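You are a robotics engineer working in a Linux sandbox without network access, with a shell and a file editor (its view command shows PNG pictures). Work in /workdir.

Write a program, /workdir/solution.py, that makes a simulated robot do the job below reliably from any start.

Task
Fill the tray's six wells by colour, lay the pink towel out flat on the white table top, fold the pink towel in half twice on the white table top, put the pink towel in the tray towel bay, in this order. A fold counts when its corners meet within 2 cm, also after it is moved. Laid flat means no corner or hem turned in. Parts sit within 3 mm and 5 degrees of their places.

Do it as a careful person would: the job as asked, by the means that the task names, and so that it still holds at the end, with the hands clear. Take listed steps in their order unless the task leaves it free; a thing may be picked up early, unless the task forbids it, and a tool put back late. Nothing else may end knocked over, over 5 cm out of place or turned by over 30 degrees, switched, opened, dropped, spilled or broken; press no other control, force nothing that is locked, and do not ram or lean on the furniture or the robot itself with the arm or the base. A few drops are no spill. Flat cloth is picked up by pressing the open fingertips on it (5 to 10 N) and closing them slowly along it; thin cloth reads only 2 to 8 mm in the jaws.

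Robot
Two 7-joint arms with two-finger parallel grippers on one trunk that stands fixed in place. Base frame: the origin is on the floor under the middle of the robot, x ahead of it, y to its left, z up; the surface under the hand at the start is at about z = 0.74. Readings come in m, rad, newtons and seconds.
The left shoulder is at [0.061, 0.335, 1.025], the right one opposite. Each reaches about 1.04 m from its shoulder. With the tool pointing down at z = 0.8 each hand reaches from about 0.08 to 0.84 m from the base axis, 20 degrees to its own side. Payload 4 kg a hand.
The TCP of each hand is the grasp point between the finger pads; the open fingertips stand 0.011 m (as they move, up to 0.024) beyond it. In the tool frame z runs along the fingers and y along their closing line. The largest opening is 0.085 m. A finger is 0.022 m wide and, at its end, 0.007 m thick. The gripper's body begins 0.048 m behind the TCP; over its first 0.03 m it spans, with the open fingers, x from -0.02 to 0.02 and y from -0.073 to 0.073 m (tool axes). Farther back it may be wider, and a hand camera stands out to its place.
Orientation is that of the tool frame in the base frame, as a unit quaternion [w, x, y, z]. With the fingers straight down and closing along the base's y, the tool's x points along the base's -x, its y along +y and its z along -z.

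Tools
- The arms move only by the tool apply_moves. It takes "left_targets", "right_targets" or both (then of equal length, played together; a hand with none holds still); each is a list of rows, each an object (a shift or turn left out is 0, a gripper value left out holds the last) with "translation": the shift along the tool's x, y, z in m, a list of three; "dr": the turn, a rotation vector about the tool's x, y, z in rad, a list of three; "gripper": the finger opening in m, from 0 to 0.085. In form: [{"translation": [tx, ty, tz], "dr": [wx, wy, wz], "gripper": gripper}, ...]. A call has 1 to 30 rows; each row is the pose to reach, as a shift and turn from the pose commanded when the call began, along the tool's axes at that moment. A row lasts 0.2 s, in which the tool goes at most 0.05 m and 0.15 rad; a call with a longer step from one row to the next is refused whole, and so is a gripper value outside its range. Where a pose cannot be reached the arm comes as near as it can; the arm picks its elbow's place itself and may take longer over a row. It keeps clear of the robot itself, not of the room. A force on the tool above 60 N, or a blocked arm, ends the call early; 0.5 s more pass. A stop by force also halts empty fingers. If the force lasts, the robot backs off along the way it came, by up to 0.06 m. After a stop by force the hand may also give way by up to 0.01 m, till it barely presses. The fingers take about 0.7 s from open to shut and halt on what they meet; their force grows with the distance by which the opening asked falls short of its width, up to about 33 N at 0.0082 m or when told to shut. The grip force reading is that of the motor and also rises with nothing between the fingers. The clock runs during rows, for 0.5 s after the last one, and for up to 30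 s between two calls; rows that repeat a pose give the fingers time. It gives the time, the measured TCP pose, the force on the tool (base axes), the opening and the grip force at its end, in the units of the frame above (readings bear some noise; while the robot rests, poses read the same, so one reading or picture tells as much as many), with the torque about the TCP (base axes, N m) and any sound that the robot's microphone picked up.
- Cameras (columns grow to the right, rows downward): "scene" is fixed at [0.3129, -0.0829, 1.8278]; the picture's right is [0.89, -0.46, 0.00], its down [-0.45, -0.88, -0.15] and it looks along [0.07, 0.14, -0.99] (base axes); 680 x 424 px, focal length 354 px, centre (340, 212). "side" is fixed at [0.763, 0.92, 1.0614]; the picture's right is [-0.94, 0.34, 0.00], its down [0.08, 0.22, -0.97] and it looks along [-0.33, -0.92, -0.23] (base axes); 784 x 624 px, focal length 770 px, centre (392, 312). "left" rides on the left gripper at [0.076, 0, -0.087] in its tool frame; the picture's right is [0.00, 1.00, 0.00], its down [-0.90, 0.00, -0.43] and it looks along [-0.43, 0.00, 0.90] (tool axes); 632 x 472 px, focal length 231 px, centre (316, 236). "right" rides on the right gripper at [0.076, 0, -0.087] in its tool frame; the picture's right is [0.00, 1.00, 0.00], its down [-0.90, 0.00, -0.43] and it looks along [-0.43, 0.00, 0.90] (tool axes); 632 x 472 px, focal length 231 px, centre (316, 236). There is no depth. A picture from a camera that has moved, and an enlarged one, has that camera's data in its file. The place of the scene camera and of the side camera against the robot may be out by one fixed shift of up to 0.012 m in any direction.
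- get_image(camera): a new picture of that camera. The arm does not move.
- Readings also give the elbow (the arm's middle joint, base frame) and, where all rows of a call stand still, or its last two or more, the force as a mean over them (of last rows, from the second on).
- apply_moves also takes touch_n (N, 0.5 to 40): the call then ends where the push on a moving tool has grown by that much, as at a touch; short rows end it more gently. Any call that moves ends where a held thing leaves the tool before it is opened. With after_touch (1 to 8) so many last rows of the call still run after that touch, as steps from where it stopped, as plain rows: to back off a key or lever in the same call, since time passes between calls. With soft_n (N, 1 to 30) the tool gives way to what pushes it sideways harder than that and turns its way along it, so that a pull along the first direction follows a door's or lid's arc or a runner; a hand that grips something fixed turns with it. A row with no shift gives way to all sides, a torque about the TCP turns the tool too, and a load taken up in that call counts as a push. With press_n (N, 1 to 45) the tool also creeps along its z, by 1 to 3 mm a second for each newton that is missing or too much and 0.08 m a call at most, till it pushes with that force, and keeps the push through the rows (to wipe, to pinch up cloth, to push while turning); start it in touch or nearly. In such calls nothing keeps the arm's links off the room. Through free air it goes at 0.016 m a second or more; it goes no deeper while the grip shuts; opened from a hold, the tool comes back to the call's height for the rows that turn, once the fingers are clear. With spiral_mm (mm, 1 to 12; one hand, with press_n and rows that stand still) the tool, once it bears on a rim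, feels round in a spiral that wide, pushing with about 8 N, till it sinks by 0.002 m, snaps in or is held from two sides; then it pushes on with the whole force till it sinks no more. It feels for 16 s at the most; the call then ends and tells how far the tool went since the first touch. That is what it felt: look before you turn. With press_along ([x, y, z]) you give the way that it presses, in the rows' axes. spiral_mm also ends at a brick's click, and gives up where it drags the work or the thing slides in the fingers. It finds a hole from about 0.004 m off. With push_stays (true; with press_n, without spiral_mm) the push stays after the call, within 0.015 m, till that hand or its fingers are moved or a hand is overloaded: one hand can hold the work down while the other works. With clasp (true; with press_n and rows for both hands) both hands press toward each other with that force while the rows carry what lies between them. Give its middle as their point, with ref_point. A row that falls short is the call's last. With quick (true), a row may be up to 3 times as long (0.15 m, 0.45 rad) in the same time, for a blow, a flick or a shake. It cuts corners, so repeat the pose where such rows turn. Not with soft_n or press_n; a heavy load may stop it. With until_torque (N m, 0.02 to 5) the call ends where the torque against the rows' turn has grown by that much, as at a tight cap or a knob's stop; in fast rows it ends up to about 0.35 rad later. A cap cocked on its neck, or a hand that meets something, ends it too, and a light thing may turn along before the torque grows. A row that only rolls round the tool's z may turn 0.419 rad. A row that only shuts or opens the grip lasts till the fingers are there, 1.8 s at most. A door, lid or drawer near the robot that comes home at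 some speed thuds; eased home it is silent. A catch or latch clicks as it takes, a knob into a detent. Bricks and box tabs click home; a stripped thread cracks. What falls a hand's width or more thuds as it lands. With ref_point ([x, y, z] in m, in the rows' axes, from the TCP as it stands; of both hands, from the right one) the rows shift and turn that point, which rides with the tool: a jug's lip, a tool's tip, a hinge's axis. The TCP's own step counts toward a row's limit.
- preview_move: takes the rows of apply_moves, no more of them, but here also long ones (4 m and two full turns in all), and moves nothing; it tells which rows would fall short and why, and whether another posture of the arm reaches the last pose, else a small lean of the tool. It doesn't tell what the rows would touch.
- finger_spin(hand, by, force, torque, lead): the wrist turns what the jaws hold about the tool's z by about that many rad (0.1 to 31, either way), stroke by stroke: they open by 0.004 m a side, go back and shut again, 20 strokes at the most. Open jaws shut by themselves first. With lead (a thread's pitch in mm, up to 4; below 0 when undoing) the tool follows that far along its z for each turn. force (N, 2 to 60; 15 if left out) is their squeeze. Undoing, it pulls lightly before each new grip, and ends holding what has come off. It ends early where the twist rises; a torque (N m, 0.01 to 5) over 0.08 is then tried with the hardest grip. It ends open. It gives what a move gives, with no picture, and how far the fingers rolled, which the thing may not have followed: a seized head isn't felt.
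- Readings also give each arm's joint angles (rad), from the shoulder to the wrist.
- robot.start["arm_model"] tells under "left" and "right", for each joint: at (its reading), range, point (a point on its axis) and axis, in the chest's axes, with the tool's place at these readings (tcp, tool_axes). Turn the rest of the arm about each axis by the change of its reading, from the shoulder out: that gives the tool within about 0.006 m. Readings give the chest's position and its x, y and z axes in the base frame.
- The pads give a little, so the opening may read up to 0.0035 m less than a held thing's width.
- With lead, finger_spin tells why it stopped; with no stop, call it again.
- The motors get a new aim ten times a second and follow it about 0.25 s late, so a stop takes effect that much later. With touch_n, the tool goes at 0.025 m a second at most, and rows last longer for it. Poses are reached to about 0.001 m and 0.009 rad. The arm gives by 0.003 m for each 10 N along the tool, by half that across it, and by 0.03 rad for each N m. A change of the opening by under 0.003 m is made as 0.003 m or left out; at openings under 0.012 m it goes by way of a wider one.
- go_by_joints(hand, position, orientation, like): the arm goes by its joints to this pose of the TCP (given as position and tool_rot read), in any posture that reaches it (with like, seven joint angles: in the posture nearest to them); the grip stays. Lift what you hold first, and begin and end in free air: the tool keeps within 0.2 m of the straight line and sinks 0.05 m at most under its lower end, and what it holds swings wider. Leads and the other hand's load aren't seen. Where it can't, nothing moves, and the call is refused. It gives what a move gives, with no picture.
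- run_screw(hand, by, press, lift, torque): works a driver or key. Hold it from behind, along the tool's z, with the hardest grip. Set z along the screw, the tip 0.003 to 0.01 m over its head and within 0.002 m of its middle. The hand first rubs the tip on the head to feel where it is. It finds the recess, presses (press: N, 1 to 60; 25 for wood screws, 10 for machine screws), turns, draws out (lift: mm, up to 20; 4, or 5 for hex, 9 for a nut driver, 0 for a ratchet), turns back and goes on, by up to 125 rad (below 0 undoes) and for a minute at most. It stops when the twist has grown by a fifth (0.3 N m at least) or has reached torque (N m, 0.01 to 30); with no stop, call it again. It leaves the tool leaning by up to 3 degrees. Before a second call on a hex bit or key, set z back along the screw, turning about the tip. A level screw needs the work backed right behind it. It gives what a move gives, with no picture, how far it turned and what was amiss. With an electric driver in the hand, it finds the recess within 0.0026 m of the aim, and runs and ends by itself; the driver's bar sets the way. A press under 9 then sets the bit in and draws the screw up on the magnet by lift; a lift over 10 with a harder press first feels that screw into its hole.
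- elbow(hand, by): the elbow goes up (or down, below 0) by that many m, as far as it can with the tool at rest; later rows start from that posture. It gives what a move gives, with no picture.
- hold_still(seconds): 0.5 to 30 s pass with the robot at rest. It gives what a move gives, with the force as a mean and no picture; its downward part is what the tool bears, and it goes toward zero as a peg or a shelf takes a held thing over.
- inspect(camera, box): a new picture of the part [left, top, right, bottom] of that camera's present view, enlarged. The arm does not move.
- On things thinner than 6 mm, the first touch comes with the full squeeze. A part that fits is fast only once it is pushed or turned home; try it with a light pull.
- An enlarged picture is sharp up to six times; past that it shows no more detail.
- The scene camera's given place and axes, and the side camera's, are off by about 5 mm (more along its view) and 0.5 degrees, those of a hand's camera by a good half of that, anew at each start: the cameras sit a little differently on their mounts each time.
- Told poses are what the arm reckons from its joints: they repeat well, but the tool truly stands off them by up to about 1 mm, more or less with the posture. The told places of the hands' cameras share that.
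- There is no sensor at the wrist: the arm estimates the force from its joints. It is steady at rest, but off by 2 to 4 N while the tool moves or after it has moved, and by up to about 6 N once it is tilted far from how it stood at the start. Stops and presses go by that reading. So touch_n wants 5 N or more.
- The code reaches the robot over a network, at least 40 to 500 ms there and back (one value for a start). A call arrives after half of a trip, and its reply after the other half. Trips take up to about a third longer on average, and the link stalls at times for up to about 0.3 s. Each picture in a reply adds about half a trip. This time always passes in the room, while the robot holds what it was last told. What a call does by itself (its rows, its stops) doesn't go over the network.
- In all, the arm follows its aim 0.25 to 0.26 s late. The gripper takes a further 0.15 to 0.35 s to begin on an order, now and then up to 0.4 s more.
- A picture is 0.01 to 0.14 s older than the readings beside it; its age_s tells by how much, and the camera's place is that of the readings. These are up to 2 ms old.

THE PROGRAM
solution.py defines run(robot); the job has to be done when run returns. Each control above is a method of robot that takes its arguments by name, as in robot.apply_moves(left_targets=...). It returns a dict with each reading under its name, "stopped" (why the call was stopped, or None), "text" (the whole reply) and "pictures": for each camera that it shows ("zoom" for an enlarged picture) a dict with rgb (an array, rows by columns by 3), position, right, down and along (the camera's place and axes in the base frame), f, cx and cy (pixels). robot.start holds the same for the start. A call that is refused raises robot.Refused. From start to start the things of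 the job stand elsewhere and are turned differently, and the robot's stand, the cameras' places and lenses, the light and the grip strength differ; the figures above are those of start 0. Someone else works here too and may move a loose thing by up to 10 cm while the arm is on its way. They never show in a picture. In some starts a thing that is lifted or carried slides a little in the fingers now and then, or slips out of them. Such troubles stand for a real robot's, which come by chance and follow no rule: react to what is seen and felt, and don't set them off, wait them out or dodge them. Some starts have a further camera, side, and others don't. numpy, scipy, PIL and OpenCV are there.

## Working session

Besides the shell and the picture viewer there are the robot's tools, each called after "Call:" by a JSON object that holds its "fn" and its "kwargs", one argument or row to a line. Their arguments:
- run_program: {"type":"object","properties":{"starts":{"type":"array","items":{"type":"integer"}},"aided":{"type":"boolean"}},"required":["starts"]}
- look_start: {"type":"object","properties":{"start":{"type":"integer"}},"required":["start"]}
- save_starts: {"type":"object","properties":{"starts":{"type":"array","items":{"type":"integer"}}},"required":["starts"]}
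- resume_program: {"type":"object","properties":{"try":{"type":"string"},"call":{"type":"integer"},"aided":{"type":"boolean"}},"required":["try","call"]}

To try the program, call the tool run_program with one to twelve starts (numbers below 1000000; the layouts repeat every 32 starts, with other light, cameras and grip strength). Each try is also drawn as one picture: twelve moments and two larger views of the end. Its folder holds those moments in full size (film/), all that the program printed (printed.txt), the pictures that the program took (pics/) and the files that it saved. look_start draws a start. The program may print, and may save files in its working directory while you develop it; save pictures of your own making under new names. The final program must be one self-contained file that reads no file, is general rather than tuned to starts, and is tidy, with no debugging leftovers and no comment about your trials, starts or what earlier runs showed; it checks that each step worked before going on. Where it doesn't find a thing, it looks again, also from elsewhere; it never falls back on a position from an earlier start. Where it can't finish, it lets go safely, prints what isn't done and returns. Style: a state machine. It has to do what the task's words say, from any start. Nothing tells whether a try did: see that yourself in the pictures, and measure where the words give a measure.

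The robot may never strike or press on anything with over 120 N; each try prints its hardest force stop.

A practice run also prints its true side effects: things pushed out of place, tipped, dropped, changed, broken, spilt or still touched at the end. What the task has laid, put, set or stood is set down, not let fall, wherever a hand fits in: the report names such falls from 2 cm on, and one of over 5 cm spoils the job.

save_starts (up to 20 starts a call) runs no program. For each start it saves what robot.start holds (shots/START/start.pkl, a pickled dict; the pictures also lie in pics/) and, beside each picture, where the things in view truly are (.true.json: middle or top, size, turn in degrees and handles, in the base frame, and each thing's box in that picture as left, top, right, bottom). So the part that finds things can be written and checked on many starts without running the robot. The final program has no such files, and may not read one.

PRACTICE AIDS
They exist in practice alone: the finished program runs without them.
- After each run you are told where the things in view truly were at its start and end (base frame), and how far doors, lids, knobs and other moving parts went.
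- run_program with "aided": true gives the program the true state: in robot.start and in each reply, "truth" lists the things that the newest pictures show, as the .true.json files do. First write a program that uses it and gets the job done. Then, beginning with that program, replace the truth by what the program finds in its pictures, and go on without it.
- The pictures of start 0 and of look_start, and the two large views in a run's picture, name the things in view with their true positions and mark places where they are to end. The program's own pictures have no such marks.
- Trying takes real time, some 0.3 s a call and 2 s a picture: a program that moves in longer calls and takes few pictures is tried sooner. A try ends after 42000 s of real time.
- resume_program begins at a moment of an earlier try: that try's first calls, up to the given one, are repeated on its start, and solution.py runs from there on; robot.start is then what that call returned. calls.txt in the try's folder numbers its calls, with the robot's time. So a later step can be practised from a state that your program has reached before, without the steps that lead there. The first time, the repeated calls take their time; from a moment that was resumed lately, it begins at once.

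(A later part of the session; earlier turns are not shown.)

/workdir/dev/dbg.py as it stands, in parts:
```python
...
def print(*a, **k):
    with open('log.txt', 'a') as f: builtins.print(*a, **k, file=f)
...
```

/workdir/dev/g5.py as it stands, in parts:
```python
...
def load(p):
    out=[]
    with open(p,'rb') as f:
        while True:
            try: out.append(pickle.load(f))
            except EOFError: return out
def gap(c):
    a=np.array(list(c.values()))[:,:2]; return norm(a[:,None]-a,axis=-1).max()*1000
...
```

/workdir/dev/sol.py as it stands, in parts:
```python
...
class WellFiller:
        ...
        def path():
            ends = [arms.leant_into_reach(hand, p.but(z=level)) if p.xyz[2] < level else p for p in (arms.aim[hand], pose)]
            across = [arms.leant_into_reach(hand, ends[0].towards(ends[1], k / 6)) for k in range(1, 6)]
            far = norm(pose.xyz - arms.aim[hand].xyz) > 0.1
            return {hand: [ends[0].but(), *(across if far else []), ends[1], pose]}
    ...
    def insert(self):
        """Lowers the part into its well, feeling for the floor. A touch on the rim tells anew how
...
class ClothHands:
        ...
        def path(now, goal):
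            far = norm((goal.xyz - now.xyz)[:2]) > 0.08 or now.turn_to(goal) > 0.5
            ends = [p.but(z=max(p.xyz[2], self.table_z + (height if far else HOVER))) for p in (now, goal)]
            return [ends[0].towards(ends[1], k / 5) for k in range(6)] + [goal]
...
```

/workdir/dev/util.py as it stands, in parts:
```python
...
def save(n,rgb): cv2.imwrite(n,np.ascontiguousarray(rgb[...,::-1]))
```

```bash
cd /workdir/runs; grep -h "^T F" 101_*/log.txt; cat > ../dev/g8.py <<'EOF'
import sys; sys.path.insert(0,'../dev')
from g5 import load, gap, glob, np, norm
def rel(s):
    c=s['c']; l=s['to_left']; f=np.array([l[1],-l[0]]); m=(c['Bl'][:2]+c['Tl'][:2])/2
    return np.array([[(c[k][:2]-m)@-l,(c[k][:2]-m)@f] for k in ('Br','Tr','Tl')])*1000
R=[]
for p in sorted(glob.glob(sys.argv[1]+'/transfers.pkl')):
    for r in load(p):
        r['b']=rel(r['before']); r['a']=rel(r['after']); r['d']=(r['a']-r['b']).ravel(); r['g0']=gap(r['before']['c']); r['g1']=gap(r['after']['c']); R.append(r)
def stat(name,S):
    if not S: return
    d=np.array([r['d'] for r in S]); mad=1.48*np.median(np.abs(d-np.median(d,0)),0)
    print('%-14s n%3d med'%(name,len(S)),' '.join('%5.1f'%x for x in np.median(d,0)),' mad',' '.join('%4.1f'%x for x in mad),' sd',' '.join('%4.1f'%x for x in d.std(0)),'big %d'%(np.abs(d).max(1)>12).sum(),'dgap %.1f'%np.median([r['g1']-r['g0'] for r in S]))
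if __name__=='__main__':
    S=[r for r in R if r['g0']<28]
    stat('all',S); stat('first',[r for r in S if r['V']['first']])
    for k in sys.argv[2:]:
        for v in sorted({r['V'][k] for r in S if not r['V']['first']}): stat(f'{k} {v}',[r for r in S if r['V'][k]==v and not r['V']['first']])
EOF
python3 ../dev/g8.py '101_*' side W lay drag
```

```text
T F s35 W72 L0.90 d0 gap 18 |  3,  6  10, -7  13, -9  =>  gap 16 | -2,  2  10, -8   8,-11  w 16.8 12.1 11.3
T F s35 W72 L0.90 d0 gap 14 |  1,  5  11, -5  14,  1  =>  gap 14 | 10,-10   7, -3  10, -4  w 16.0 12.0 11.6
T F s35 W72 L0.90 d0 gap 11 | -1,  3   6, -0  10,  1  =>  gap 13 |  7, -6  -2,  3   5, -4  w 16.0 11.2 10.8
T F s35 W72 L0.90 d0 gap 20 |  6,  4  11,  3  18, -8  =>  gap 26 | 14, -1  -5, 11  15, -7  w 17.0 12.7 12.4
T F s35 W72 L0.90 d0 gap 16 |  8,  2  10,  8  16,  1  =>  gap 18 |  3, -5  -1, 10  14, -1  w 18.3 12.7 12.4
T F s35 W72 L0.90 d0 gap 21 |  2, 13  13,  7  15, -4  =>  gap 21 | -5, 13   8,  6   5, -5  w 16.0 12.0 11.2
T F s35 W72 L0.90 d0 gap 21 |  1,  8  11,  6  18, -4  =>  gap 19 |  1,  7  10,  4  15, -6  w 16.0 12.0 11.6
T F s35 W72 L0.90 d0 gap 15 |  5,  3  12, -4  15, -2  =>  gap 19 | -0,  2   8, -1  17, -4  w 16.1 13.2 12.0
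T F s35 W72 L0.90 d0 gap 14 |  3,  9  12,  4  12,  8  =>  gap 10 |  2,  7   8,  6   9,  2  w 15.1 12.4 12.0
T F s35 W72 L0.90 d0 gap 21 |  3,  8  10,  3  16, -8  =>  gap 21 | -1,  4  12, -0  15,-10  w 17.6 12.8 12.4
T F s35 W72 L0.90 d0 gap 21 |  1, 13   9,  5  15, -3  =>  gap 27 | -9, 15  -6, 11  11, -4  w 19.2 12.4 12.0
T F s35 W72 L0.90 d0 gap 20 |  7,  5  16,  1  19, -6  =>  gap 16 |  0,  3   9,  5  13, -6  w 18.7 13.2 12.7
T F s35 W72 L0.90 d0 gap 14 |  6,  5  11, -6  14, -2  =>  gap 29 |-22,  4  -2, -5   6, -4  w 14.7 9.5 9.5
T F s35 W72 L0.90 d0 gap 14 |  3, 12  13,  6  12,  7  =>  gap 15 | -7,  9   6,  3   6,  1  w 17.5 13.2 12.5
T F s35 W72 L0.90 d0 gap 20 |  2,  5   8, -2  15,-10  =>  gap 24 |  4, -0  -2,  7  15,-11  w 15.7 12.1 11.2
T F s35 W72 L0.90 d0 gap 17 | -0,  9   8,  1  13, -1  =>  gap 20 | -3, 12   2,  6  12, -2  w 16.7 12.1 11.5
T F s35 W72 L0.90 d0 gap 21 |  1, 21  11,  4  12, 11  =>  gap 16 |  4, 15  14,  8  12,  4  w 16.4 11.5 11.2
T F s35 W72 L0.90 d0 gap 14 | -1, 12   8,  9  12,  5  =>  gap 22 | 14, -2  -2, 13   7,  2  w 18.0 12.5 12.0
T F s35 W72 L0.90 d0 gap 16 |  6,  5   8,  9  16,  1  =>  gap 18 |  0,  5   2, 13  14,  0  w 18.0 12.5 12.0
all            n110 med  -2.5  -1.1  -1.2   0.7  -0.7  -0.3  mad  6.8  5.1  4.9  4.3  1.6  1.2  sd 10.3  7.1  5.3  3.8  1.7  1.4 big 28 dgap 2.2
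first          n 19 med  -2.1  -2.1  -4.6   4.6  -1.7  -1.0  mad  5.9  3.8  6.1  2.1  1.2  1.0  sd  8.7  4.2  4.9  3.1  1.4  1.1 big 5 dgap 1.5
side 0.022     n 32 med  -0.8  -0.2  -1.9   0.6  -1.2   0.2  mad  7.6  6.8  4.2  3.9  1.1  1.6  sd 10.9  6.4  4.7  3.6  1.8  1.5 big 6 dgap 2.2
side 0.035     n 20 med  -2.6   1.5   0.4   1.6  -0.5   0.0  mad  8.8  5.1  3.7  4.4  1.5  1.1  sd  8.9  7.5  5.3  4.1  1.8  1.7 big 7 dgap 2.4
side 0.048     n 39 med  -3.2  -1.6  -0.9  -0.6  -0.1  -0.3  mad  5.0  5.0  4.6  3.2  1.4  1.1  sd 10.9  8.0  5.4  3.3  1.4  1.2 big 10 dgap 3.2
W 0.064        n 40 med  -2.9  -2.0  -2.2   0.8  -0.6  -0.1  mad 11.4  5.6  4.5  3.8  1.7  1.1  sd 12.5  8.8  5.6  3.6  2.0  1.6 big 14 dgap 2.7
W 0.074        n 51 med  -2.5   1.0  -0.0  -0.3  -0.5  -0.0  mad  6.1  5.7  3.2  3.8  1.5  1.3  sd  8.8  6.0  4.5  3.6  1.4  1.4 big 9 dgap 2.2
lay 0.8        n 52 med  -1.7  -1.5  -0.3   0.6  -0.5   0.1  mad  6.4  4.9  3.5  3.6  1.5  1.2  sd 10.0  8.1  5.1  3.5  1.5  1.4 big 11 dgap 2.0
lay 1.05       n 39 med  -4.9   1.5  -1.4  -0.6  -0.7  -0.2  mad  7.6  6.4  5.2  4.3  1.8  1.2  sd 11.3  6.5  5.2  3.8  1.9  1.5 big 12 dgap 3.0
drag 0         n 47 med  -0.7  -1.5  -2.7   1.0  -1.0   0.1  mad  7.7  5.7  4.5  3.7  1.3  1.3  sd 10.3  6.1  4.5  3.4  1.7  1.7 big 11 dgap 1.4
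drag 1         n 44 med  -4.3   0.3   0.4  -0.8   0.0  -0.1  mad  6.2  5.4  3.1  3.7  1.6  1.0  sd 10.5  8.6  5.6  3.5  1.6  1.1 big 12 dgap 3.1
```

```bash
cd /workdir/runs/101_start17 && grep -vE "HOOK|KEEP|TELL" log.txt | grep -nE "==|SOUND|STOP|: " | awk '{print substr($0,1,130)}' | grep -vE "compare|match|stroke|look at towel|pinched|laying" | head -150 | tail -105
```

```text
27:[  77.2] == insert red
28:[  81.8] rise -16.0486 stopped in row 2 (left hand): the force on the tool changed  err [-0.4 -0.1  3. ]
29:[  81.8] == release red
30:[  84.4] == choose red
31:[  84.4] == approach blue
33:[  88.4] == grasp blue
36:[  97.7] == carry blue
38:[ 101.4] == insert blue
39:[ 106.3] rise -19.0092 stopped in row 2 (left hand): the force on the tool changed  err [-0.8 -0.6  0. ]
40:[ 106.3] == release blue
41:[ 108.8] == choose blue
42:[ 108.8] == approach orange
44:[ 111.3] == grasp orange
47:[ 118.7] == carry orange
49:[ 121.3] == insert orange
50:[ 126.5] rise -19.0237 stopped in row 2 (left hand): the force on the tool changed  err [-0.5  0.2 -0. ]
51:[ 126.5] == release orange
52:[ 128.8] == choose orange
53:[ 128.8] == approach green
55:[ 131.5] == grasp green
58:[ 138.4] == carry green
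59:   STOP 91 stopped in row 5 (left hand): the held thing left the tool; the commanded pose is now the measured one
60:carry: a move was stopped: stopped in row 5 (left hand): the held thing left the tool; the commanded pose is now the measured o
61:[ 139.9] == set down green
62:   SOUND 92 ['heard: thud']
63:[ 142.4] == search green
65:[ 164.5] == choose green
66:[ 164.5] == approach purple
68:[ 169.9] == grasp purple
71:[ 177.4] == carry purple
73:[ 181.3] == insert purple
74:[ 186.4] rise -19.2783 stopped in row 2 (left hand): the force on the tool changed  err [-1.6 -0.2 -0.8] TILT 1
75:[ 186.4] == release purple
76:[ 188.8] == choose purple
77:[ 188.8] == check wells purple
79:check wells: the green part does not sit in its well
80:[ 201.9] == search green
82:[ 225.6] == choose green
83:[ 225.6] == check wells green
85:check wells: the green part does not sit in its well
86:[ 240.5] == search green
88:[ 264.3] == choose green
89:[ 264.3] == check wells green
91:check wells: the green part does not sit in its well
92:[ 279.2] == search green
97:search: the green part is not in sight
98:[ 303.2] == search green
100:[ 326.9] == choose green
101:[ 326.9] == check wells green
108:[ 341.7] == find room purple
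111:[ 358.1] == spread by one purple
117:[ 391.4] == spread by one purple
123:[ 433.0] == spread by two purple
124:[ 433.0] two {'left': (array([0.6035, 0.0159, 0.7682]), -2.9, array([-0.1652, -0.0399])), 'right': (array([ 0.459 , -0.0211,  
129:[ 466.7] == spread by two purple
130:[ 466.7] two {'left': (array([0.3276, 0.0589, 0.7682]), -3.08, array([0.1697, 0.0098])), 'right': (array([0.6148, 0.0725, 0.76
135:[ 499.2] == set cameras purple
139:[ 525.1] == first fold purple
141:[ 549.9] == check first fold purple
162:[ 638.5] == second fold purple
166:[ 679.2] == check second fold purple
169:[ 699.7] == stow purple
174:stow: spoiled
175:[ 745.5] == put down purple
178:[ 755.7] == spread by one purple
183:[ 796.8] == spread by one purple
188:[ 842.8] == spread by one purple
194:[ 878.5] == spread by two purple
195:[ 878.5] two {'left': (array([0.4663, 0.043 , 0.7658]), -3.2, array([ 0.499 , -0.0314])), 'right': (array([0.6383, 0.0278, 0.7
200:[ 914.1] == spread by two purple
201:[ 914.1] two {'left': (array([0.3502, 0.0387, 0.7686]), -4.49, array([0., 0.])), 'right': (array([ 0.3568, -0.2096,  0.7686]),
206:[ 951.6] == spread by two purple
207:[ 951.6] two {'left': (array([0.6376, 0.0531, 0.7686]), -4.74, array([-0.,  0.])), 'right': (array([ 0.6208, -0.2373,  0.7686]
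212:[ 983.1] == set cameras purple
216:[1007.4] == first fold purple
218:[1033.2] == check first fold purple
239:[1126.3] == second fold purple
263:[1238.0] == spread by two purple
264:[1238.0] two {'left': (array([0.6613, 0.0636, 0.7746]), -4.69, array([ 0., -0.])), 'right': (array([ 0.6559, -0.2239,  0.7746]
268:[1276.9] == spread by two purple
269:[1276.9] two {'left': (array([ 0.643 , -0.0051,  0.7686]), -4.65, array([ 0., -0.])), 'right': (array([ 0.6479, -0.2235,  0.76
274:[1310.5] == set cameras purple
278:[1338.4] == first fold purple
280:[1363.6] == check first fold purple
289:[1407.0] == second fold purple
293:[1448.3] == check second fold purple
296:[1468.8] == stow purple
321:stow: spoiled
322:[1726.5] == put down purple
325:[1737.1] == spread by one purple
330:[1784.5] == spread by one purple
336:[1823.8] == spread by one purple
342:[1864.7] == spread by two purple
343:[1864.7] two {'left': (array([0.6484, 0.0034, 0.7682]), -1.97, array([-0.0657, -0.1568])), 'right': (array([ 0.5456, -0.1387, 
349:[1902.8] == spread by two purple
350:[1902.8] two {'left': (array([0.3567, 0.0631, 0.7686]), -4.77, array([0., 0.])), 'right': (array([ 0.3493, -0.2236,  0.7686]),
352:   STOP 1265 stopped in row 3 (right hand): the held thing left the tool; the commanded pose is now the measured one
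353:spread by two: a move was stopped: stopped in row 3 (right hand): the held thing left the tool; the commanded pose is now the 
354:[1917.3] == put down purple
358:[1930.2] == spread by two purple
359:[1930.2] two {'left': (array([0.3493, 0.0709, 0.7682]), -3.24, array([ 0.1691, -0.0172])), 'right': (array([0.6281, 0.0684, 0.
364:[1965.2] == set cameras purple
368:[1991.6] == first fold purple
370:[2016.2] == check first fold purple
376:Not done: folding the towel, putting the towel in the bay
```

```bash
cd /workdir/runs/101_start17 && sed -n 53,110p log.txt | cut -c1-260; grep -iE "floor|fell|fall|drop" printed.txt | head; ls pics | awk -F_ '$1>80 && $1<110' | grep png; sed -n 84,95p calls.txt
```

```text
[ 128.8] == approach green
[ 131.5] sight green [0.5024 0.4181 0.74  ] 0.9636 err [-0.6  0.1  0. ]
[ 131.5] == grasp green
[ 133.6] sight green [0.5024 0.418  0.74  ] 0.9818 err [-0.6 -0.   0. ]
[ 138.4] grip 0.0 20.9
[ 138.4] == carry green
   STOP 91 stopped in row 5 (left hand): the held thing left the tool; the commanded pose is now the measured one
carry: a move was stopped: stopped in row 5 (left hand): the held thing left the tool; the commanded pose is now the measured one
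[ 139.9] == set down green
   SOUND 92 ['heard: thud']
[ 142.4] == search green
[ 164.5] sits green 0.3191 [ 0.4963  0.2297 -0.4515] 1.7553
[ 164.5] == choose green
[ 164.5] == approach purple
[ 169.9] sight purple [0.7095 0.4093 0.74  ] 0.8312 err [-2.5  0.3  0.5]
[ 169.9] == grasp purple
[ 171.9] sight purple [0.7096 0.4092 0.74  ] 0.775 err [-2.4  0.2  0.5]
[ 177.4] grip -0.0005 20.8
[ 177.4] == carry purple
[ 181.3] held purple [0.6127 0.237  0.0581] share 0.7255 tilt 1.5675 err [-2.1 -0.5 -0.4] TILT 1
[ 181.3] == insert purple
[ 186.4] rise -19.2783 stopped in row 2 (left hand): the force on the tool changed  err [-1.6 -0.2 -0.8] TILT 1
[ 186.4] == release purple
[ 188.8] == choose purple
[ 188.8] == check wells purple
   KEEP 1 wells call 138 0.36
[ 201.9] sits green 0.2694 [ 0.4279 -0.2167 -1.1611] 0.9214
check wells: the green part does not sit in its well
[ 201.9] == search green
[ 225.6] sits green 0.3149 [ 0.5598 -0.1074 -0.113 ] 1.2555
[ 225.6] == choose green
[ 225.6] == check wells green
   KEEP 2 wells call 167 0.36
[ 240.5] sits green 0.2634 [ 0.4323 -0.0823 -1.4489] 0.8916
check wells: the green part does not sit in its well
[ 240.5] == search green
[ 264.3] sits green 0.3106 [ 0.6296 -0.112  -0.4367] 1.4701
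[ 264.3] == choose green
[ 264.3] == check wells green
   KEEP 3 wells call 196 0.36
[ 279.2] sits green 0.29 [ 0.413  -0.0272 -0.6763] 1.1658
check wells: the green part does not sit in its well
[ 279.2] == search green
[ 303.2] sits green 0.2906 [ 0.6449 -0.1306 -2.2603] 1.2928
[ 303.2] likely [ 0.2221 -0.4115  0.752 ] 0.0
[ 303.2] likely [ 0.2221 -0.3595  0.752 ] 0.0
[ 303.2] likely [ 0.2221 -0.3075  0.752 ] 0.0
search: the green part is not in sight
[ 303.2] == search green
[ 326.9] sits green 0.3133 [ 0.7115 -0.1886 -0.6401] 1.8674
[ 326.9] == choose green
[ 326.9] == check wells green
   KEEP 4 wells call 242 0.36
[ 341.7] sits green 0.3191 [ 0.6109 -0.1669 -0.0429] 1.7164
[ 341.7] sits orange 0.9076 [ 0.9279 -0.9944 -0.8016] 2.6879
[ 341.7] sits black 0.7933 [ 0.5735  0.2068 -0.8116] 1.9094
[ 341.7] sits red 0.7642 [0.9618 0.017  0.3589] 1.3381
[ 341.7] sits blue 0.3133 [ 0.4554 -0.4107  0.2698] 1.2629
084_left.png
085_zoom.png
088_left.png
089_zoom.png
095_left.png
096_zoom.png
103_left.png
104_zoom.png
106_left.png
107_zoom.png
84 131.9 s inspect
85 133.6 s apply_moves
86 133.8 s get_image
87 134.0 s inspect
88 135.1 s apply_moves
89 136.9 s apply_moves
90 138.4 s apply_moves
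91 139.9 s apply_moves
92 141.2 s apply_moves
93 142.4 s apply_moves
94 144.7 s apply_moves
95 144.8 s get_image
```

```bash
cd /workdir/dev && sed -n '/def headroom/,$p' src/40_wells.py
```

```text
    def headroom(self, start, end):
        """The height over the table at which a carried part's foot clears what is on its way."""
        way = np.linspace(start[:2], end[:2], 20)
        parts = [*self.loose.values(), *map(self.in_well, self.seated)]
        tops = [p.at(p.kind.height)[2] - self.eyes.table_z for p in parts if norm(way - p.foot[:2]).min() < 0.12]
        return max([0.065, *tops]) + 0.02

    def carry(self):
        """Takes the part to a place just beyond its well, from which the camera sees both apart."""
        part, well = self.carried(self.arms.pose(self.hand)), self.tray.well(self.target)
        beyond = well[:2] + (1.7 * part.kind.radius + 0.003) * heading(self.set_at.yaw)
        pose = self.upright_at(at_height(beyond, self.eyes.table_z + self.headroom(part.foot, well)))
        self.travel(self.arms.leant_into_reach(self.hand, pose), pose.xyz[2] - self.eyes.table_z)
        if self.sight_well() > 0.015:
            seats = {c: self.in_well(c).surface() for c in self.seated}
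            holds = Holds(self.arms, self.hand, self.in_well(self.target), RELEASE_GAP, seats, np.zeros((0, 3)))
            self.set_at = holds.best(self.seated, self.tilt)[1] or self.set_at
            return "carry"
        return "insert"

    def sight_well(self):
        """Measures the part in the hand and the tray in one picture. Returns how far the well has moved."""
        if not self.has_part():
            raise Setback(f"the {self.target} part has slipped out")
        pose, before = self.arms.pose(self.hand), self.tray.well(self.target)
        part = self.carried(pose)
        whole = self.eyes.look(self.hand)
        self.hide_parts(whole, part)
        if not self.follow_tray([whole]):
            raise Setback("the tray is no longer where it was")
        view = self.eyes.close_up(whole, self.hand, np.vstack([*part.pieces(), self.tray.ring(self.target, 0.012)]))
        across, closing, pivot = at_height(heading(pose.yaw), 0.0), pose.rot[:, 1], part.rot[:, 2] * part.kind.grip_at
        freedoms = (shifts([across], 0.003) + shifts([closing], 0.0015) + shifts([UP], 0.0005)
                    + turns([closing], 0.06, pivot) + turns([across], 0.04 if part.kind.has_head else 0.005, pivot))
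        swings = np.outer([0, -0.07, 0.07] if part.kind.has_head else [0], across)
        fitted, share = part.best_fitted(view, freedoms, np.outer([0, -0.007, 0.007], across), swings)
        note('held', self.target, (fitted.foot - part.foot) * 1000, 'share', share, 'tilt', math.degrees(fitted.tilt), terr(fitted))
        if share > 0.25:
            part = fitted
            self.held = Part(part.kind, (part.foot - pose.xyz) @ pose.rot, pose.rot.T @ part.rot)
        self.hide_parts(view, part)
        tray, share = self.tray.fitted(view, 0.003)
        if share > 0.4:
            self.tray = tray
        return norm(self.tray.well(self.target) - before)

    def hide_parts(self, view, *more):
        for part in (*map(self.in_well, self.seated), *more):
            view.hide(part.pieces() + part.cap(), 2)

    def hide_wells(self, view):
        view.hide([self.tray.ring(colour, 0.003) for colour in KINDS])
        self.hide_parts(view)

    def insert(self):
        """Lowers the part into its well, feeling for the floor. A touch on the rim tells anew how
        far the foot stands out of the jaws."""
        arms, hand = self.arms, self.hand
        well, seat = self.tray.well(self.target), self.tray.seat(self.target)
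        over = self.upright_at(at_height(well, self.carried(arms.aim[hand]).foot[2]))
        arms.go({hand: [arms.leant_into_reach(hand, over), self.upright_at(well + UP * 0.022)]}, speed=0.15, rest=1)
        touched = arms.move({hand: self.upright_at(seat - UP * 0.008)}, touch_n=7)
        if not self.has_part():
            raise Setback(f"the {self.target} part has slipped out")
        pose = arms.pose(hand)
        rise = self.carried(pose).foot[2] - well[2]
        note('rise', rise * 1000, touched and touched[:60], terr(self.carried(pose)))
        if rise < -0.008:
            return "release"
        self.held.foot += pose.rot.T @ UP * (-0.0005 - rise)
        self.insertions += 1
        if self.insertions == 4:
            raise Setback(f"the {self.target} part does not go into its well")
        return "carry"

    def release(self):
        """Lets go of the part on the floor of its well and withdraws."""
        arms, hand, colour = self.arms, self.hand, self.target
        spin = angle_of(self.carried(arms.pose(hand)).rot[:, 0])
        arms.grip(hand, KINDS[colour].grip_width + RELEASE_GAP)
        self.held = None
        self.seated[colour] = turn_about(UP * spin)
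        arms.go({hand: arms.aim[hand].but(by=UP * 0.06)}, speed=0.15)
        return "choose"

    # -- checking

    def well_views(self):
        """Enlarged pictures of the row of wells from three sides."""
        views = []
        for turn in (-1.3, 0.0, 1.3):
            middle = self.tray.rings().mean(0)
            pose = Pose(at_height(middle, self.eyes.table_z + 0.22), self.arms.middle_yaw(self.hand, middle) + turn)
            self.travel(self.arms.leant_into_reach(self.hand, pose.but(by=0.04 * pose.rot[:, 0])))
            points = np.vstack([piece for colour in KINDS for piece in self.in_well(colour).pieces()])
            views.append(self.eyes.close_up(self.eyes.look(self.hand), self.hand, points))
        return views

    def sits(self, colour, views):
        """Whether the views show a part upright on the floor of its well. Notes it as seated or not."""
        kind, seat = KINDS[colour], self.tray.seat(colour)
        self.seated.pop(colour, None)
        views = [view.without([piece for other in map(self.in_well, self.seated) for piece in other.pieces() + other.cap()
                               if norm(other.foot - view.place) < norm(seat - view.place) + 0.005]) for view in views]
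        freedoms = shifts(LEVEL, 0.001) + shifts([UP], 0.003) + turns(LEVEL, 0.03) + turns([UP], 0.3 * kind.has_head)
        spins = np.arange(8) * math.pi / 8 if kind.has_head else [0.0]
        guesses = [Part(kind, foot, turn_about(UP * spin)) for foot in (seat, self.tray.well(colour)) for spin in spins]
        if kind.has_head:
            guesses += [guess.turned(lean, 0.008) for guess in guesses[:8] for lean in at_height(LEAN_IN_WELL * CIRCLE[::6], 0.0)]
        part, share = max((guess.fitted(views, freedoms, 0.004, above=self.tray.top[2] + 0.004) for guess in guesses),
                          key=lambda fit: fit[1])
        note('sits', colour, share, (part.foot - seat) * 1000, math.degrees(part.tilt))
        in_well = share > 0.3 and (np.abs(part.foot - seat) < [0.003, 0.003, 0.006]).all()
        self.leaning = part if in_well and kind.has_head and part.tilt >= UPRIGHT else None
        if in_well and part.tilt < UPRIGHT:
            self.seated[colour] = turn_about(UP * angle_of(part.rot[:, 0]))
        return colour in self.seated

    def sight_tray(self):
        """Brings the tray's place up to date from the first lookout that shows enough of its rings."""
        for view in self.lookouts():
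            self.hide_parts(view)
            if self.follow_tray([view]):
                return

    def check(self):
        """Sees that every part sits in its well."""
        self.sight_tray()
        views = self.well_views()
        stash('wells', views=views, tray=self.tray, seated=self.seated)
        for self.target in KINDS:
            if not self.sits(self.target, views):
                raise Setback(f"the {self.target} part does not sit in its well")
```

```bash
cd /workdir/runs/101_start17 && ls film; cat printed.txt | head -20; python3 - <<'EOF'
from PIL import Image
fs=['pics/088_left.png','pics/095_left.png','pics/103_left.png','pics/106_left.png']
import os,glob
fs=[f for f in fs if os.path.exists(f)]+sorted(glob.glob('film/*'))[:2]
W,H=560,420
im=Image.new('RGB',(W*3,H*2))
for i,f in enumerate(fs): im.paste(Image.open(f).convert('RGB').resize((W,H)),(i%3*W,i//3*H))
im.save('/tmp/s.png')
EOF
cd /workdir/dev; grep -n "def travel" -A28 src/40_wells.py;  grep -n "def grasp" -A45 src/40_wells.py; grep -n "^KINDS" -A14 src/30_things.py
```

```text
00_0s.png
01_1087s.png
02_1194s.png
03_1383s.png
04_1426s.png
05_1496s.png
06_1664s.png
07_1738s.png
08_1904s.png
09_1986s.png
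10_2043s.png
11_2065s.png
83:    def travel(self, pose, height=TRAVEL_HEIGHT):
84-        """Goes up, across and down to a pose."""
85-        arms, hand, level = self.arms, self.hand, self.eyes.table_z + height
86-
87-        def path():
88-            ends = [arms.leant_into_reach(hand, p.but(z=level)) if p.xyz[2] < level else p for p in (arms.aim[hand], pose)]
89-            across = [arms.leant_into_reach(hand, ends[0].towards(ends[1], k / 6)) for k in range(1, 6)]
90-            far = norm(pose.xyz - arms.aim[hand].xyz) > 0.1
91-            return {hand: [ends[0].but(), *(across if far else []), ends[1], pose]}
92-        arms.cross([hand], path)
93-
94-    def places_near(self, middle, reach, step=0.004):
95-        feet = at_height(grid(middle[:2] - reach, middle[:2] + reach, step).reshape(-1, 2), self.eyes.table_z)
96-        return feet[~self.tray.covers(feet)]
97-
98-    def locate_tray(self):
99-        """Finds the tray, and learns from its rings how the hand's camera sits."""
100-        views = []
101-        for view in self.lookouts():
102-            views.append(view)
103-            tray = find_tray(views, self.eyes.table_z)
104-            if tray:
105-                break
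106-        else:
107-            raise Setback("the tray is not in sight")
108-        middle = tray.rings().mean(0)
109-        views = []
110-        for turn in (-1.6, 0.0, 1.6):
111-            pose = Pose(at_height(middle, self.eyes.table_z + TRAVEL_HEIGHT), self.arms.middle_yaw(self.hand, middle) + turn)
238:    def grasp(self):
239-        """Comes down round the target, closes on it and notes how it sits in the hand."""
240-        arms, hand, kind = self.arms, self.hand, KINDS[self.target]
241-        above = UP * (kind.height - kind.grip_at + PAD_DEPTH + 0.018)
242-        self.travel(self.take_at.but(by=above), max(TRAVEL_HEIGHT, kind.height + 0.07))
243-        if self.sight_target(0.03)[1] > 0.008:
244-            return "approach"
245-        part = self.loose[self.target]
246-        yaw = nearest_turn(angle_of(part.rot[:, 0]), self.take_at.yaw, math.pi) if kind.has_head else self.take_at.yaw
247-        pose = hold_pose(kind, part.foot, yaw, self.tilt)
248-        arms.go({hand: pose.but(by=above - UP * 0.008)})
249-        arms.go({hand: pose}, touch_n=7)
250-        self.close_on(kind.grip_width)
251-        pose = arms.pose(hand)
252-        self.held = Part(kind, (part.foot - pose.xyz) @ pose.rot * [1, 0, 1], pose.rot.T @ part.rot)
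253-        self.insertions = 0
254-        del self.loose[self.target]
255-        return "carry"
256-
257-    def close_on(self, width):
258-        """Closes the jaws on a part of a known width till the grip is firm."""
259-        for squeeze in SQUEEZES:
260-            self.arms.grip(self.hand, width - squeeze)
261-            note('grip', self.arms.width(self.hand) - width, self.arms.reading[self.hand + "_grasp_force"])
262-            if self.arms.reading[self.hand + "_grasp_force"] > FIRM_GRIP:
263-                break
264-        if not self.has_part() or self.arms.width(self.hand) > width + 0.004:
265-            raise Setback(f"the jaws missed the {self.target} part")
266-
267-    def has_part(self):
268-        return self.arms.width(self.hand) > self.arms.opening[self.hand] + 0.0012
269-
270-    def carried(self, pose):
271-        return Part(self.held.kind, pose.xyz + pose.rot @ self.held.foot, pose.rot @ self.held.rot)
272-
273-    def upright_at(self, foot):
274-        """The pose that holds the carried part upright with its foot at a place."""
275-        rot = raising(self.carried(self.set_at).rot[:, 2]) @ self.set_at.rot
276-        return Pose.of(foot - rot @ self.held.foot, rot, self.set_at.yaw)
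277-
278-    def headroom(self, start, end):
279-        """The height over the table at which a carried part's foot clears what is on its way."""
280-        way = np.linspace(start[:2], end[:2], 20)
281-        parts = [*self.loose.values(), *map(self.in_well, self.seated)]
282-        tops = [p.at(p.kind.height)[2] - self.eyes.table_z for p in parts if norm(way - p.foot[:2]).min() < 0.12]
283-        return max([0.065, *tops]) + 0.02
33:KINDS = {k.colour: k for k in (
34-    Kind("green", ((.026, 0), (.027, .001), (.027, .045), (.026, .046)), .046, .037, (.008, .025, .042)),
35-    Kind("orange", ((.019, 0), (.020, .001), (.020, .0485), (.0185, .050)), .050, .038, (.006, .040, .048), .028),
36-    Kind("black", ((.0155, 0), (.0165, .001), (.0165, .0505), (.015, .052)), .052, .039, (.007, .042, .050), .0295),
37-    Kind("red", ((.010, 0), (.011, .001), (.011, .0595), (.009, .062)), .062, .044, (.008, .045, .058), .030),
38-    Kind("blue", ((.013, 0), (.014, .001), (.014, .062), (.012, .069)), .086, .050, (.006, .016, .056), .039),
39-    Kind("purple", ((.005, 0), (.006, .001), (.006, .088)), .113, .091, (.030, .050, .070, .104)))}
40-
41-TRAY_HEIGHT = 0.024
42-TRAY_FLOOR = 0.005
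43-RING_WIDTH = 0.006
44-TRAY_HALF = np.array([0.109, 0.152])    # along the row of wells, and from the bay to the wells
45-BAY_SHIFT = -0.044
46-BAY_HALF = 0.101
47-CIRCLE = heading(np.linspace(0, 2 * math.pi, 48, endpoint=False))
```

View /tmp/s.png

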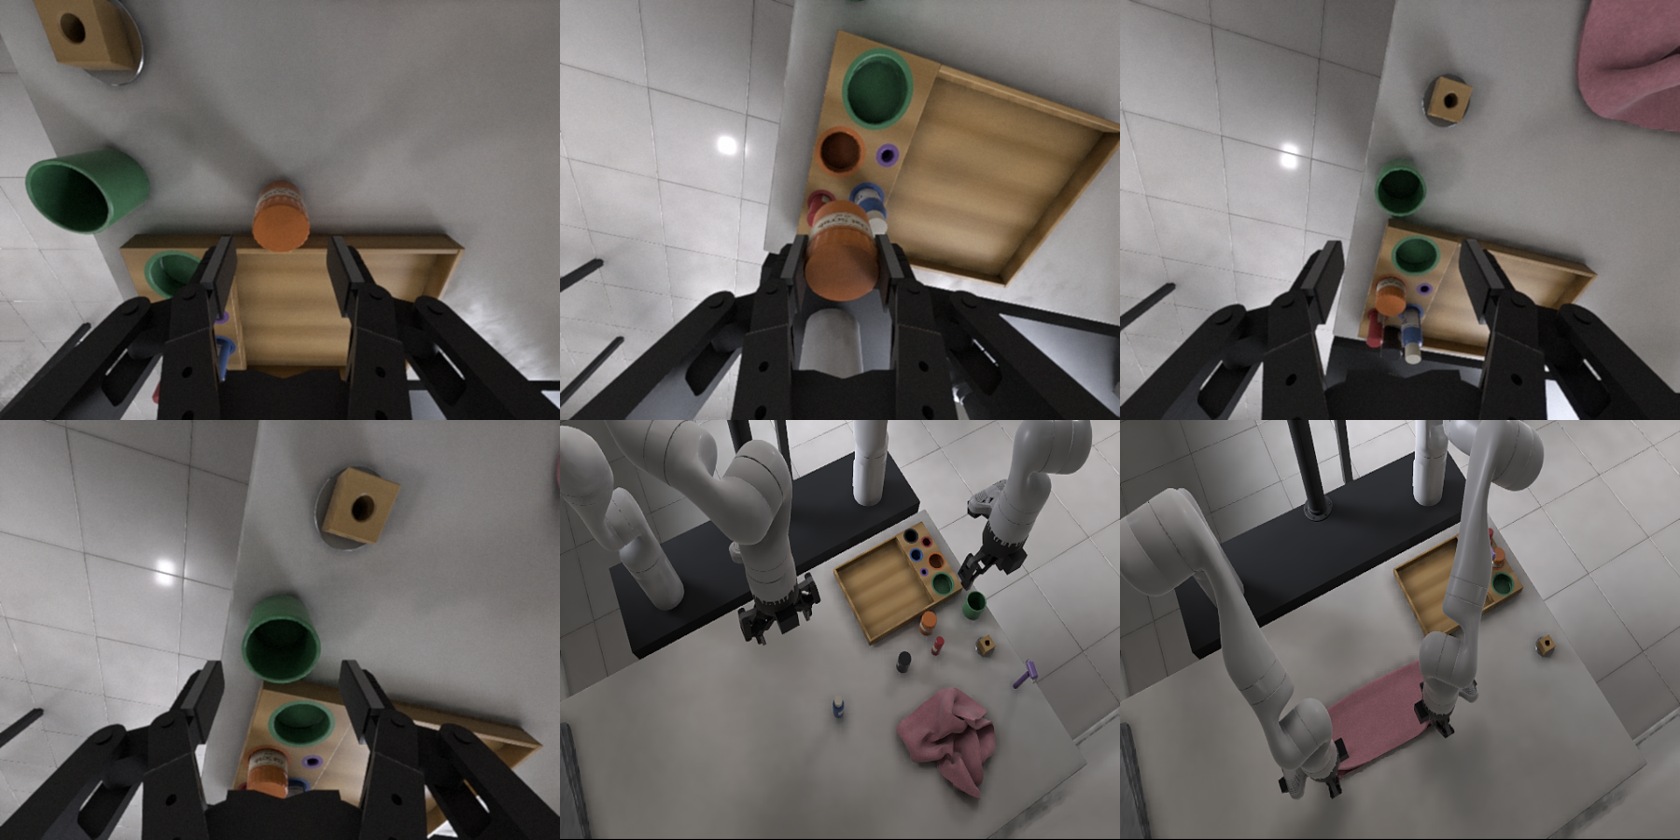

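```bash
cd /workdir/runs && for d in 069_* 072_* 073_* 075_* 076_* 078_* 097_* 101_*; do [ -f $d/log.txt ] && awk -v d=$d '/== find room/{exit} /== carry|== insert/{last=$0} /left the tool|slipped out/{ if ($0 !~ /STOP/) print d, last, "|", substr($0,1,70)}' $d/log.txt; done; ls -d 069_* 072_* 073_* 075_* 076_* 078_* 097_* 101_* | wc -l; grep -h "held " 097_*/log.txt 101_*/log.txt | awk '{gsub(/[\[\]]/," "); if ($4*$4>9 || $6*$6>1 || $10>3) print}' | head -20
```

```text
069_start27 [ 194.3] == carry green | carry: the green part has slipped out
072_start9 [ 123.7] == carry blue | carry: a move was stopped: stopped in row 2 (left hand): the held thin
073_start31 [ 152.2] == carry blue | carry: a move was stopped: stopped in row 2 (left hand): the held thin
073_start31 [ 318.3] == carry purple | set down: a move was stopped: stopped in row 14 (left hand): the held 
075_start38 [  47.9] == carry black | carry: a move was stopped: stopped in row 5 (left hand): the held thin
075_start38 [  47.9] == carry black | set down: a move was stopped: stopped in row 14 (left hand): the held 
075_start46 [  51.1] == carry black | set down: a move was stopped: stopped in row 26 (left hand): the held 
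075_start48 [ 281.1] == carry orange | carry: a move was stopped: stopped in row 5 (left hand): the held thin
075_start55 [  56.1] == carry green | carry: a move was stopped: stopped in row 4 (left hand): the held thin
075_start55 [ 200.6] == carry purple | set down: a move was stopped: stopped in row 16 (left hand): the held 
076_start33 [  71.0] == carry red | carry: a move was stopped: stopped in row 12 (left hand): the held thi
076_start33 [ 315.4] == carry purple | carry: a move was stopped: stopped in row 14 (left hand): the held thi
076_start35 [ 120.3] == carry black | carry: a move was stopped: stopped in row 4 (left hand): the held thin
076_start35 [ 250.1] == carry black | carry: a move was stopped: stopped in row 4 (left hand): the held thin
076_start39 [ 144.5] == carry purple | carry: a move was stopped: stopped in row 14 (left hand): the held thi
076_start45 [ 129.4] == carry orange | carry: a move was stopped: stopped in row 4 (left hand): the held thin
076_start49 [ 130.3] == carry orange | carry: a move was stopped: stopped in row 5 (left hand): the held thin
076_start50 [ 157.1] == carry green | carry: a move was stopped: stopped in row 5 (left hand): the held thin
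076_start50 [ 236.2] == carry purple | carry: a move was stopped: stopped in row 9 (left hand): the held thin
078_start68 [  80.7] == carry red | carry: a move was stopped: stopped in row 8 (left hand): the held thin
078_start68 [ 250.1] == carry orange | carry: a move was stopped: stopped in row 5 (left hand): the held thin
078_start74 [ 114.5] == carry orange | carry: a move was stopped: stopped in row 4 (left hand): the held thin
097_start83 [ 126.0] == carry orange | carry: a move was stopped: stopped in row 5 (left hand): the held thin
097_start85 [  76.5] == carry red | carry: a move was stopped: stopped in row 22 (left hand): the held thi
097_start90 [ 174.1] == carry green | carry: a move was stopped: stopped in row 5 (left hand): the held thin
101_start13 [  58.5] == carry black | carry: a move was stopped: stopped in row 5 (left hand): the held thin
101_start13 [  58.5] == carry black | set down: a move was stopped: stopped in row 9 (left hand): the held t
101_start13 [ 665.5] == carry orange | carry: a move was stopped: stopped in row 5 (left hand): the held thin
101_start14 [ 115.5] == carry orange | carry: a move was stopped: stopped in row 4 (left hand): the held thin
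101_start16 [  47.2] == carry black | carry: a move was stopped: stopped in row 4 (left hand): the held thin
101_start16 [ 197.1] == carry black | carry: a move was stopped: stopped in row 7 (left hand): the held thin
101_start17 [ 138.4] == carry green | carry: a move was stopped: stopped in row 5 (left hand): the held thin
101_start19 [ 107.3] == carry blue | carry: a move was stopped: stopped in row 13 (left hand): the held thi
101_start19 [ 240.6] == carry orange | carry: a move was stopped: stopped in row 5 (left hand): the held thin
101_start19 [ 359.9] == insert purple | set down: a move was stopped: stopped in row 3 (left hand): the held t
101_start19 [ 359.9] == insert purple | set down: a move was stopped: stopped in row 20 (left hand): the held 
101_start19 [ 359.9] == insert purple | set down: a move was stopped: stopped in row 18 (left hand): the held 
101_start21 [ 107.2] == carry blue | carry: a move was stopped: stopped in row 4 (left hand): the held thin
101_start21 [ 107.2] == carry blue | set down: a move was stopped: stopped in row 24 (left hand): the held 
86
  159.8  held purple  -1.7129  6.8294  0.2452  share 0.44 tilt 3.4373 err  -1.4  4.6  0.6  TILT 1
   STOP 313 stopped in row 15 (left hand): the held thing left the tool; the commanded pose is now the measured one
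spread by two: a move was stopped: stopped in row 15 (left hand): the held thing left the tool; the commanded pose is now the measured one
   STOP 547 stopped in row 3 (right hand): the held thing left the tool; the commanded pose is now the measured one
spread by one: a move was stopped: stopped in row 3 (right hand): the held thing left the tool; the commanded pose is now the measured one
   STOP 75 stopped in row 5 (left hand): the held thing left the tool; the commanded pose is now the measured one
   STOP 504 stopped in row 3 (right hand): the held thing left the tool; the commanded pose is now the measured one
spread by one: a move was stopped: stopped in row 3 (right hand): the held thing left the tool; the commanded pose is now the measured one
   STOP 521 stopped in row 3 (left hand): the held thing left the tool; the commanded pose is now the measured one
spread by one: a move was stopped: stopped in row 3 (left hand): the held thing left the tool; the commanded pose is now the measured one
   STOP 43 stopped in row 22 (left hand): the held thing left the tool; the commanded pose is now the measured one
  258.7  held orange  -0.347  -0.8923  0.259   share 0.9552 tilt 3.1513 err  -0.2 -1.8 -0.9  TILT 1
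   STOP 1062 stopped in row 3 (left hand): the held thing left the tool; the commanded pose is now the measured one
spread by one: a move was stopped: stopped in row 3 (left hand): the held thing left the tool; the commanded pose is now the measured one
   63.3  held black   7.1087 -2.4674  0.0037  share 0.5 tilt 1.9275 err   5.1 -1.8  3.3  TILT 1
   69.8  held black  -7.1549  3.5184 -0.0315  share 0.6429 tilt 0.3116 err  -1.6  1.  -0.1 
  201.3  held purple  -7.3263 -3.9483  0.2218  share 0.4444 tilt 4.3126 err  -6.6  3.2 -3.7  TILT 5
  208.6  held purple   3.615  -4.0017  0.0565  share 0.5581 tilt 2.2336 err  -2.1  1.2  0.   TILT 1
   STOP 145 stopped in row 28 (left hand): the held thing left the tool; the commanded pose is now the measured one
spread by one: a move was stopped: stopped in row 28 (left hand): the held thing left the tool; the commanded pose is now the measured one
```

```bash
cd /workdir/dev && grep -n "def layer_corners" -B42 -A62 src/50_relief.py; cat src/45_rescue.py | sed -n '/def search/,/def pick_up/p'
```

```text
153-        corners = self.oblong()[0]
154-        pairs = []
155-        for a, b in zip(corners, np.roll(corners, -1, 0)):
156-            along = unit(b - a)
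157-            pairs.append((Corner(a, np.array([along, left_of(along)])).spot(0),
158-                          Corner(b, np.array([left_of(along), -along])).spot(1)))
159-        return pairs
160-
161-    def oblong(self):
162-        """The outline's four corners, anticlockwise from the far right one, and how far the
163-        outline bulges out of them and sinks in between them."""
164-        degrees = cv2.minAreaRect((self.outline * 1000).astype(np.float32))[2]
165-        turn = nearest_turn(math.radians(degrees), 0.0, math.pi / 2)
166-        corners = self.outline[(self.outline @ heading(turn + np.radians([-45, 45, 135, 225])).T).argmax(0)]
167-        inside = ((self.outline[:, None] - corners) * left_of(unit(np.roll(corners, -1, 0) - corners))).sum(-1).min(1)
168-        return corners, -inside.min(), inside.max()
169-
170-    def share_above(self, height):
171-        inner = cv2.erode(self.covered.astype(np.uint8), np.ones((9, 9))) > 0
172-        return (self.height[inner] > height).mean()
173-
174-    def lies_flat(self, slack):
175-        """Whether the towel is one square layer with no corner or hem turned in."""
176-        corners, bulge, dent = self.oblong()
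177-        sides = norm(np.roll(corners, -1, 0) - corners)
178-        at = norm(self.outline - corners[:, None]).argmin(1)
179-        before, after = (unit(self.outline[(at + k) % len(self.outline)] - corners) for k in (-10, 10))
180-        note('flat?', sides * 1000, bulge * 1000, dent * 1000, (before * after).sum(1), self.share_above(2 * LAYER), self.is_hem.mean())
181-        return (np.abs(sides - TOWEL_SIDE).max() < 0.02 + slack and bulge < 0.011 + slack and dent < 0.012 + slack
182-                and (before * after).sum(1).min() > -0.42 and self.share_above(2 * LAYER) < 0.03)
183-
184-
185-def is_square(view, corner, outward, z):
186-    """Whether a view shows cloth inside a corner's two hems, and none outside them."""
187-    cell = 0.0005
188-    offsets = grid((-0.036, -0.036), (0.02, 0.02), cell)
189-    pixels = view.project(at_height(corner + offsets @ outward, z))
190-    beyond, margin = offsets.max(-1), 0.002 - 0.2 * np.minimum(offsets.min(-1), 0)
191-    amiss = np.where(view.sample(view.mask("pink"), pixels) > 0.5, beyond > margin, beyond < -margin)
192-    return (amiss & view.sees(pixels)).sum() * cell ** 2 < 45e-6
193-
194-
195:def layer_corners(view, guess, outward, z, reach):
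196-    """The corners of the cloth's layers near a place, that of the uppermost layer first. Their hems
197-    face the two ways in outward. Seen from above, a hem ends in the shadow that it casts on what
198-    lies under it, and only the hems of the uppermost layer run on uncovered."""
199-    cell, length, farther = 0.0004, 32, 36
200-    offsets = grid((-reach - (length + farther) * cell,) * 2, (reach,) * 2, cell)
201-    pixels = view.project(at_height(guess + offsets @ outward, z))
202-    cloth = blurred(view.sample(view.mask("pink"), pixels), 1)
203-    light = blurred(view.sample(np.log(view.rgb.sum(-1) + 6), pixels), 1) + cloth
204-    seen = cv2.erode(view.sees(pixels).astype(np.uint8), np.ones((9, 9)))
205-    hems, run_on = [], []
206-    for axis in (0, 1):
207-        drop = np.maximum(-np.gradient(light, axis=axis), 0) * (np.roll(cloth, 2, axis) > 0.5) * seen
208-        crest = drop >= np.maximum(np.roll(drop, 1, axis), np.roll(drop, -1, axis))
209-        edge = cv2.dilate((np.clip(drop / 0.014 - 0.6, 0, 1) * crest).astype(np.float32), np.ones((3, 3)))
210-        shares = []
211-        for end in range(-12, 13, 2):
212-            line = cv2.line(np.zeros((25, length + 1), np.float32), (length - 1, 12), (0, 12 + end), 1.0)
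213-            line, anchor = (line, (length, 12)) if axis == 0 else (line.T, (12, length))
214-            shares.append(cv2.filter2D(edge, -1, line / line.sum(), anchor=anchor, borderType=cv2.BORDER_CONSTANT))
215-        hems.append(np.max(shares, 0))
216-        run_on.append(np.roll(cv2.dilate(hems[-1], np.ones((21, 1) if axis == 0 else (1, 21))), farther, 1 - axis))
217-    score = np.minimum(*hems) * (offsets > -reach).all(-1)
218-    ranking, least, corners = blurred(score, 1.2), max(0.85, score.max()) - 0.13, []
219-    while score.max() > least:
220-        best = np.unravel_index((ranking * (score > least)).argmax(), score.shape)
221-        corners.append((np.minimum(*run_on)[best] < 0.65, offsets[best].sum(), best))
222-        score = np.where(norm(offsets - offsets[best]) < 0.004, 0, score)
223-    return [guess + offsets[best] @ outward for *_, best in sorted(corners)]
    def search(self):
        """Looks for the target in its well, then all over the table and the tray."""
        wells, colour = self.wells, self.wells.target
        wells.loose.pop(colour, None)
        views = list(wells.lookouts())
        wells.follow_tray(views)
        wells.map_clutter(views)
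        if wells.sits(colour, wells.well_views()):
            return "choose"
        self.straightenings += 1
        if wells.leaning and self.straightenings % 3:
            return "straighten"
        part = self.part = self.find(KINDS[colour], views)
        note('astray', part.foot, math.degrees(part.tilt), terr(part))
        if part.tilt > 0.1 or wells.tray.covers(part.foot):
            return "pick up"
        wells.loose[colour] = Part(part.kind, at_height(part.foot, self.eyes.table_z), raising(part.rot[:, 2]) @ part.rot)
        return "choose"

    def straighten(self):
        """Narrows the jaws round the leaning roller's head, across and along it, till it stands."""
        arms, hand, roller = self.arms, self.hand, self.wells.leaning
        seat = self.wells.tray.seat(roller.kind.colour)
        for turn, width in ((0.0, 2 * HEAD_RADIUS), (math.pi / 2, 2 * HEAD_HALF)):
            yaw = nearest_turn(angle_of(roller.rot[:, 0]) + turn, arms.middle_yaw(hand, seat), math.pi)
            pose = Pose(seat + UP * (HEAD_AT - 0.009 + tip_length(width)), yaw)
            over = pose.but(by=UP * 0.04, grip=width + 0.032)
            self.wells.travel(over)
            arms.go({hand: pose}, touch_n=7)
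            arms.go({hand: [pose.but(grip=width + gap) for gap in (0.02, 0.012, 0.007, 0.003)]}, rest=2)
            arms.grip(hand, over.grip)
            arms.go({hand: over})
        return "search"

    def find(self, kind, views):
        """Takes a close look from three sides at each place that shows a part's colour."""
        eyes, tray = self.eyes, self.wells.tray
        ring = tray.ring(kind.colour, 0.002)
        places = grid(tray.top[:2] - [0.12, 0.68], tray.top[:2] + [0.55, 0.17], 0.004)
        for place in likely_places([screened(view, ring) for view in views], kind, places, eyes.table_z):
            close = []
            for pose in eyes.facing(place[:2], 0.29, 0.4 * heading(np.radians([0, 120, 240]))):
                with contextlib.suppress(Setback):
                    self.wells.travel(pose)
                box = place + 0.07 * np.vstack([np.eye(3), -np.eye(3)])
                close.append(screened(eyes.close_up(eyes.look(self.hand), self.hand, box, margin=0), ring))
            stash('near', views=close, colour=kind.colour, at=place)
            part = find_anyhow(close, kind, place, tray)
            if part:
                return part
        raise Setback(f"the {kind.colour} part is not in sight")

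    def posed(self, xyz, rot):
        """The pose at a place if the arm gets there and above it, else None."""
        pose = Pose.of(xyz, rot, self.arms.middle_yaw(self.hand, xyz - WRIST_TO_TCP * rot[:, 2]))
        inward = pose.lean @ unit((self.arms.shoulder[self.hand] - xyz)[:2])
        reached = all(self.arms.reaches(self.hand, pose.but(by=UP * up)) for up in (0.0, 0.08))
        return pose if reached and inward < 0.5 else None

    def risk_at(self, middle):
        """A function that tells what a pose near a place risks with the ground and with the other things."""
        wells = self.wells
        ground = wells.tray.ground(np.vstack([grid(middle[:2] - half, middle[:2] + half, step).reshape(-1, 2)
                                              for half, step in ((0.055, 0.003), (0.16, 0.012))]))
        parts = [part.surface() for part in (*wells.loose.values(), *map(wells.in_well, wells.seated))]
        parts, clutter = (points[norm((points - middle)[:, :2]) < 0.2] for points in (
            np.vstack([np.zeros((0, 3)), *parts]), wells.clutter[~wells.tray.covers(wells.clutter, 0.01)]))

        def risked(pose, opening):
            over, off_parts, off_clutter = (pose.clearance(opening, points).min(initial=1.0) for points in (ground, parts, clutter))
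            return 20 * (over < 0.0005) + 0.03 * risk(over) + 0.5 * risk(off_parts) + 0.05 * risk(off_clutter)
        return risked

    def pick_up(self):
```

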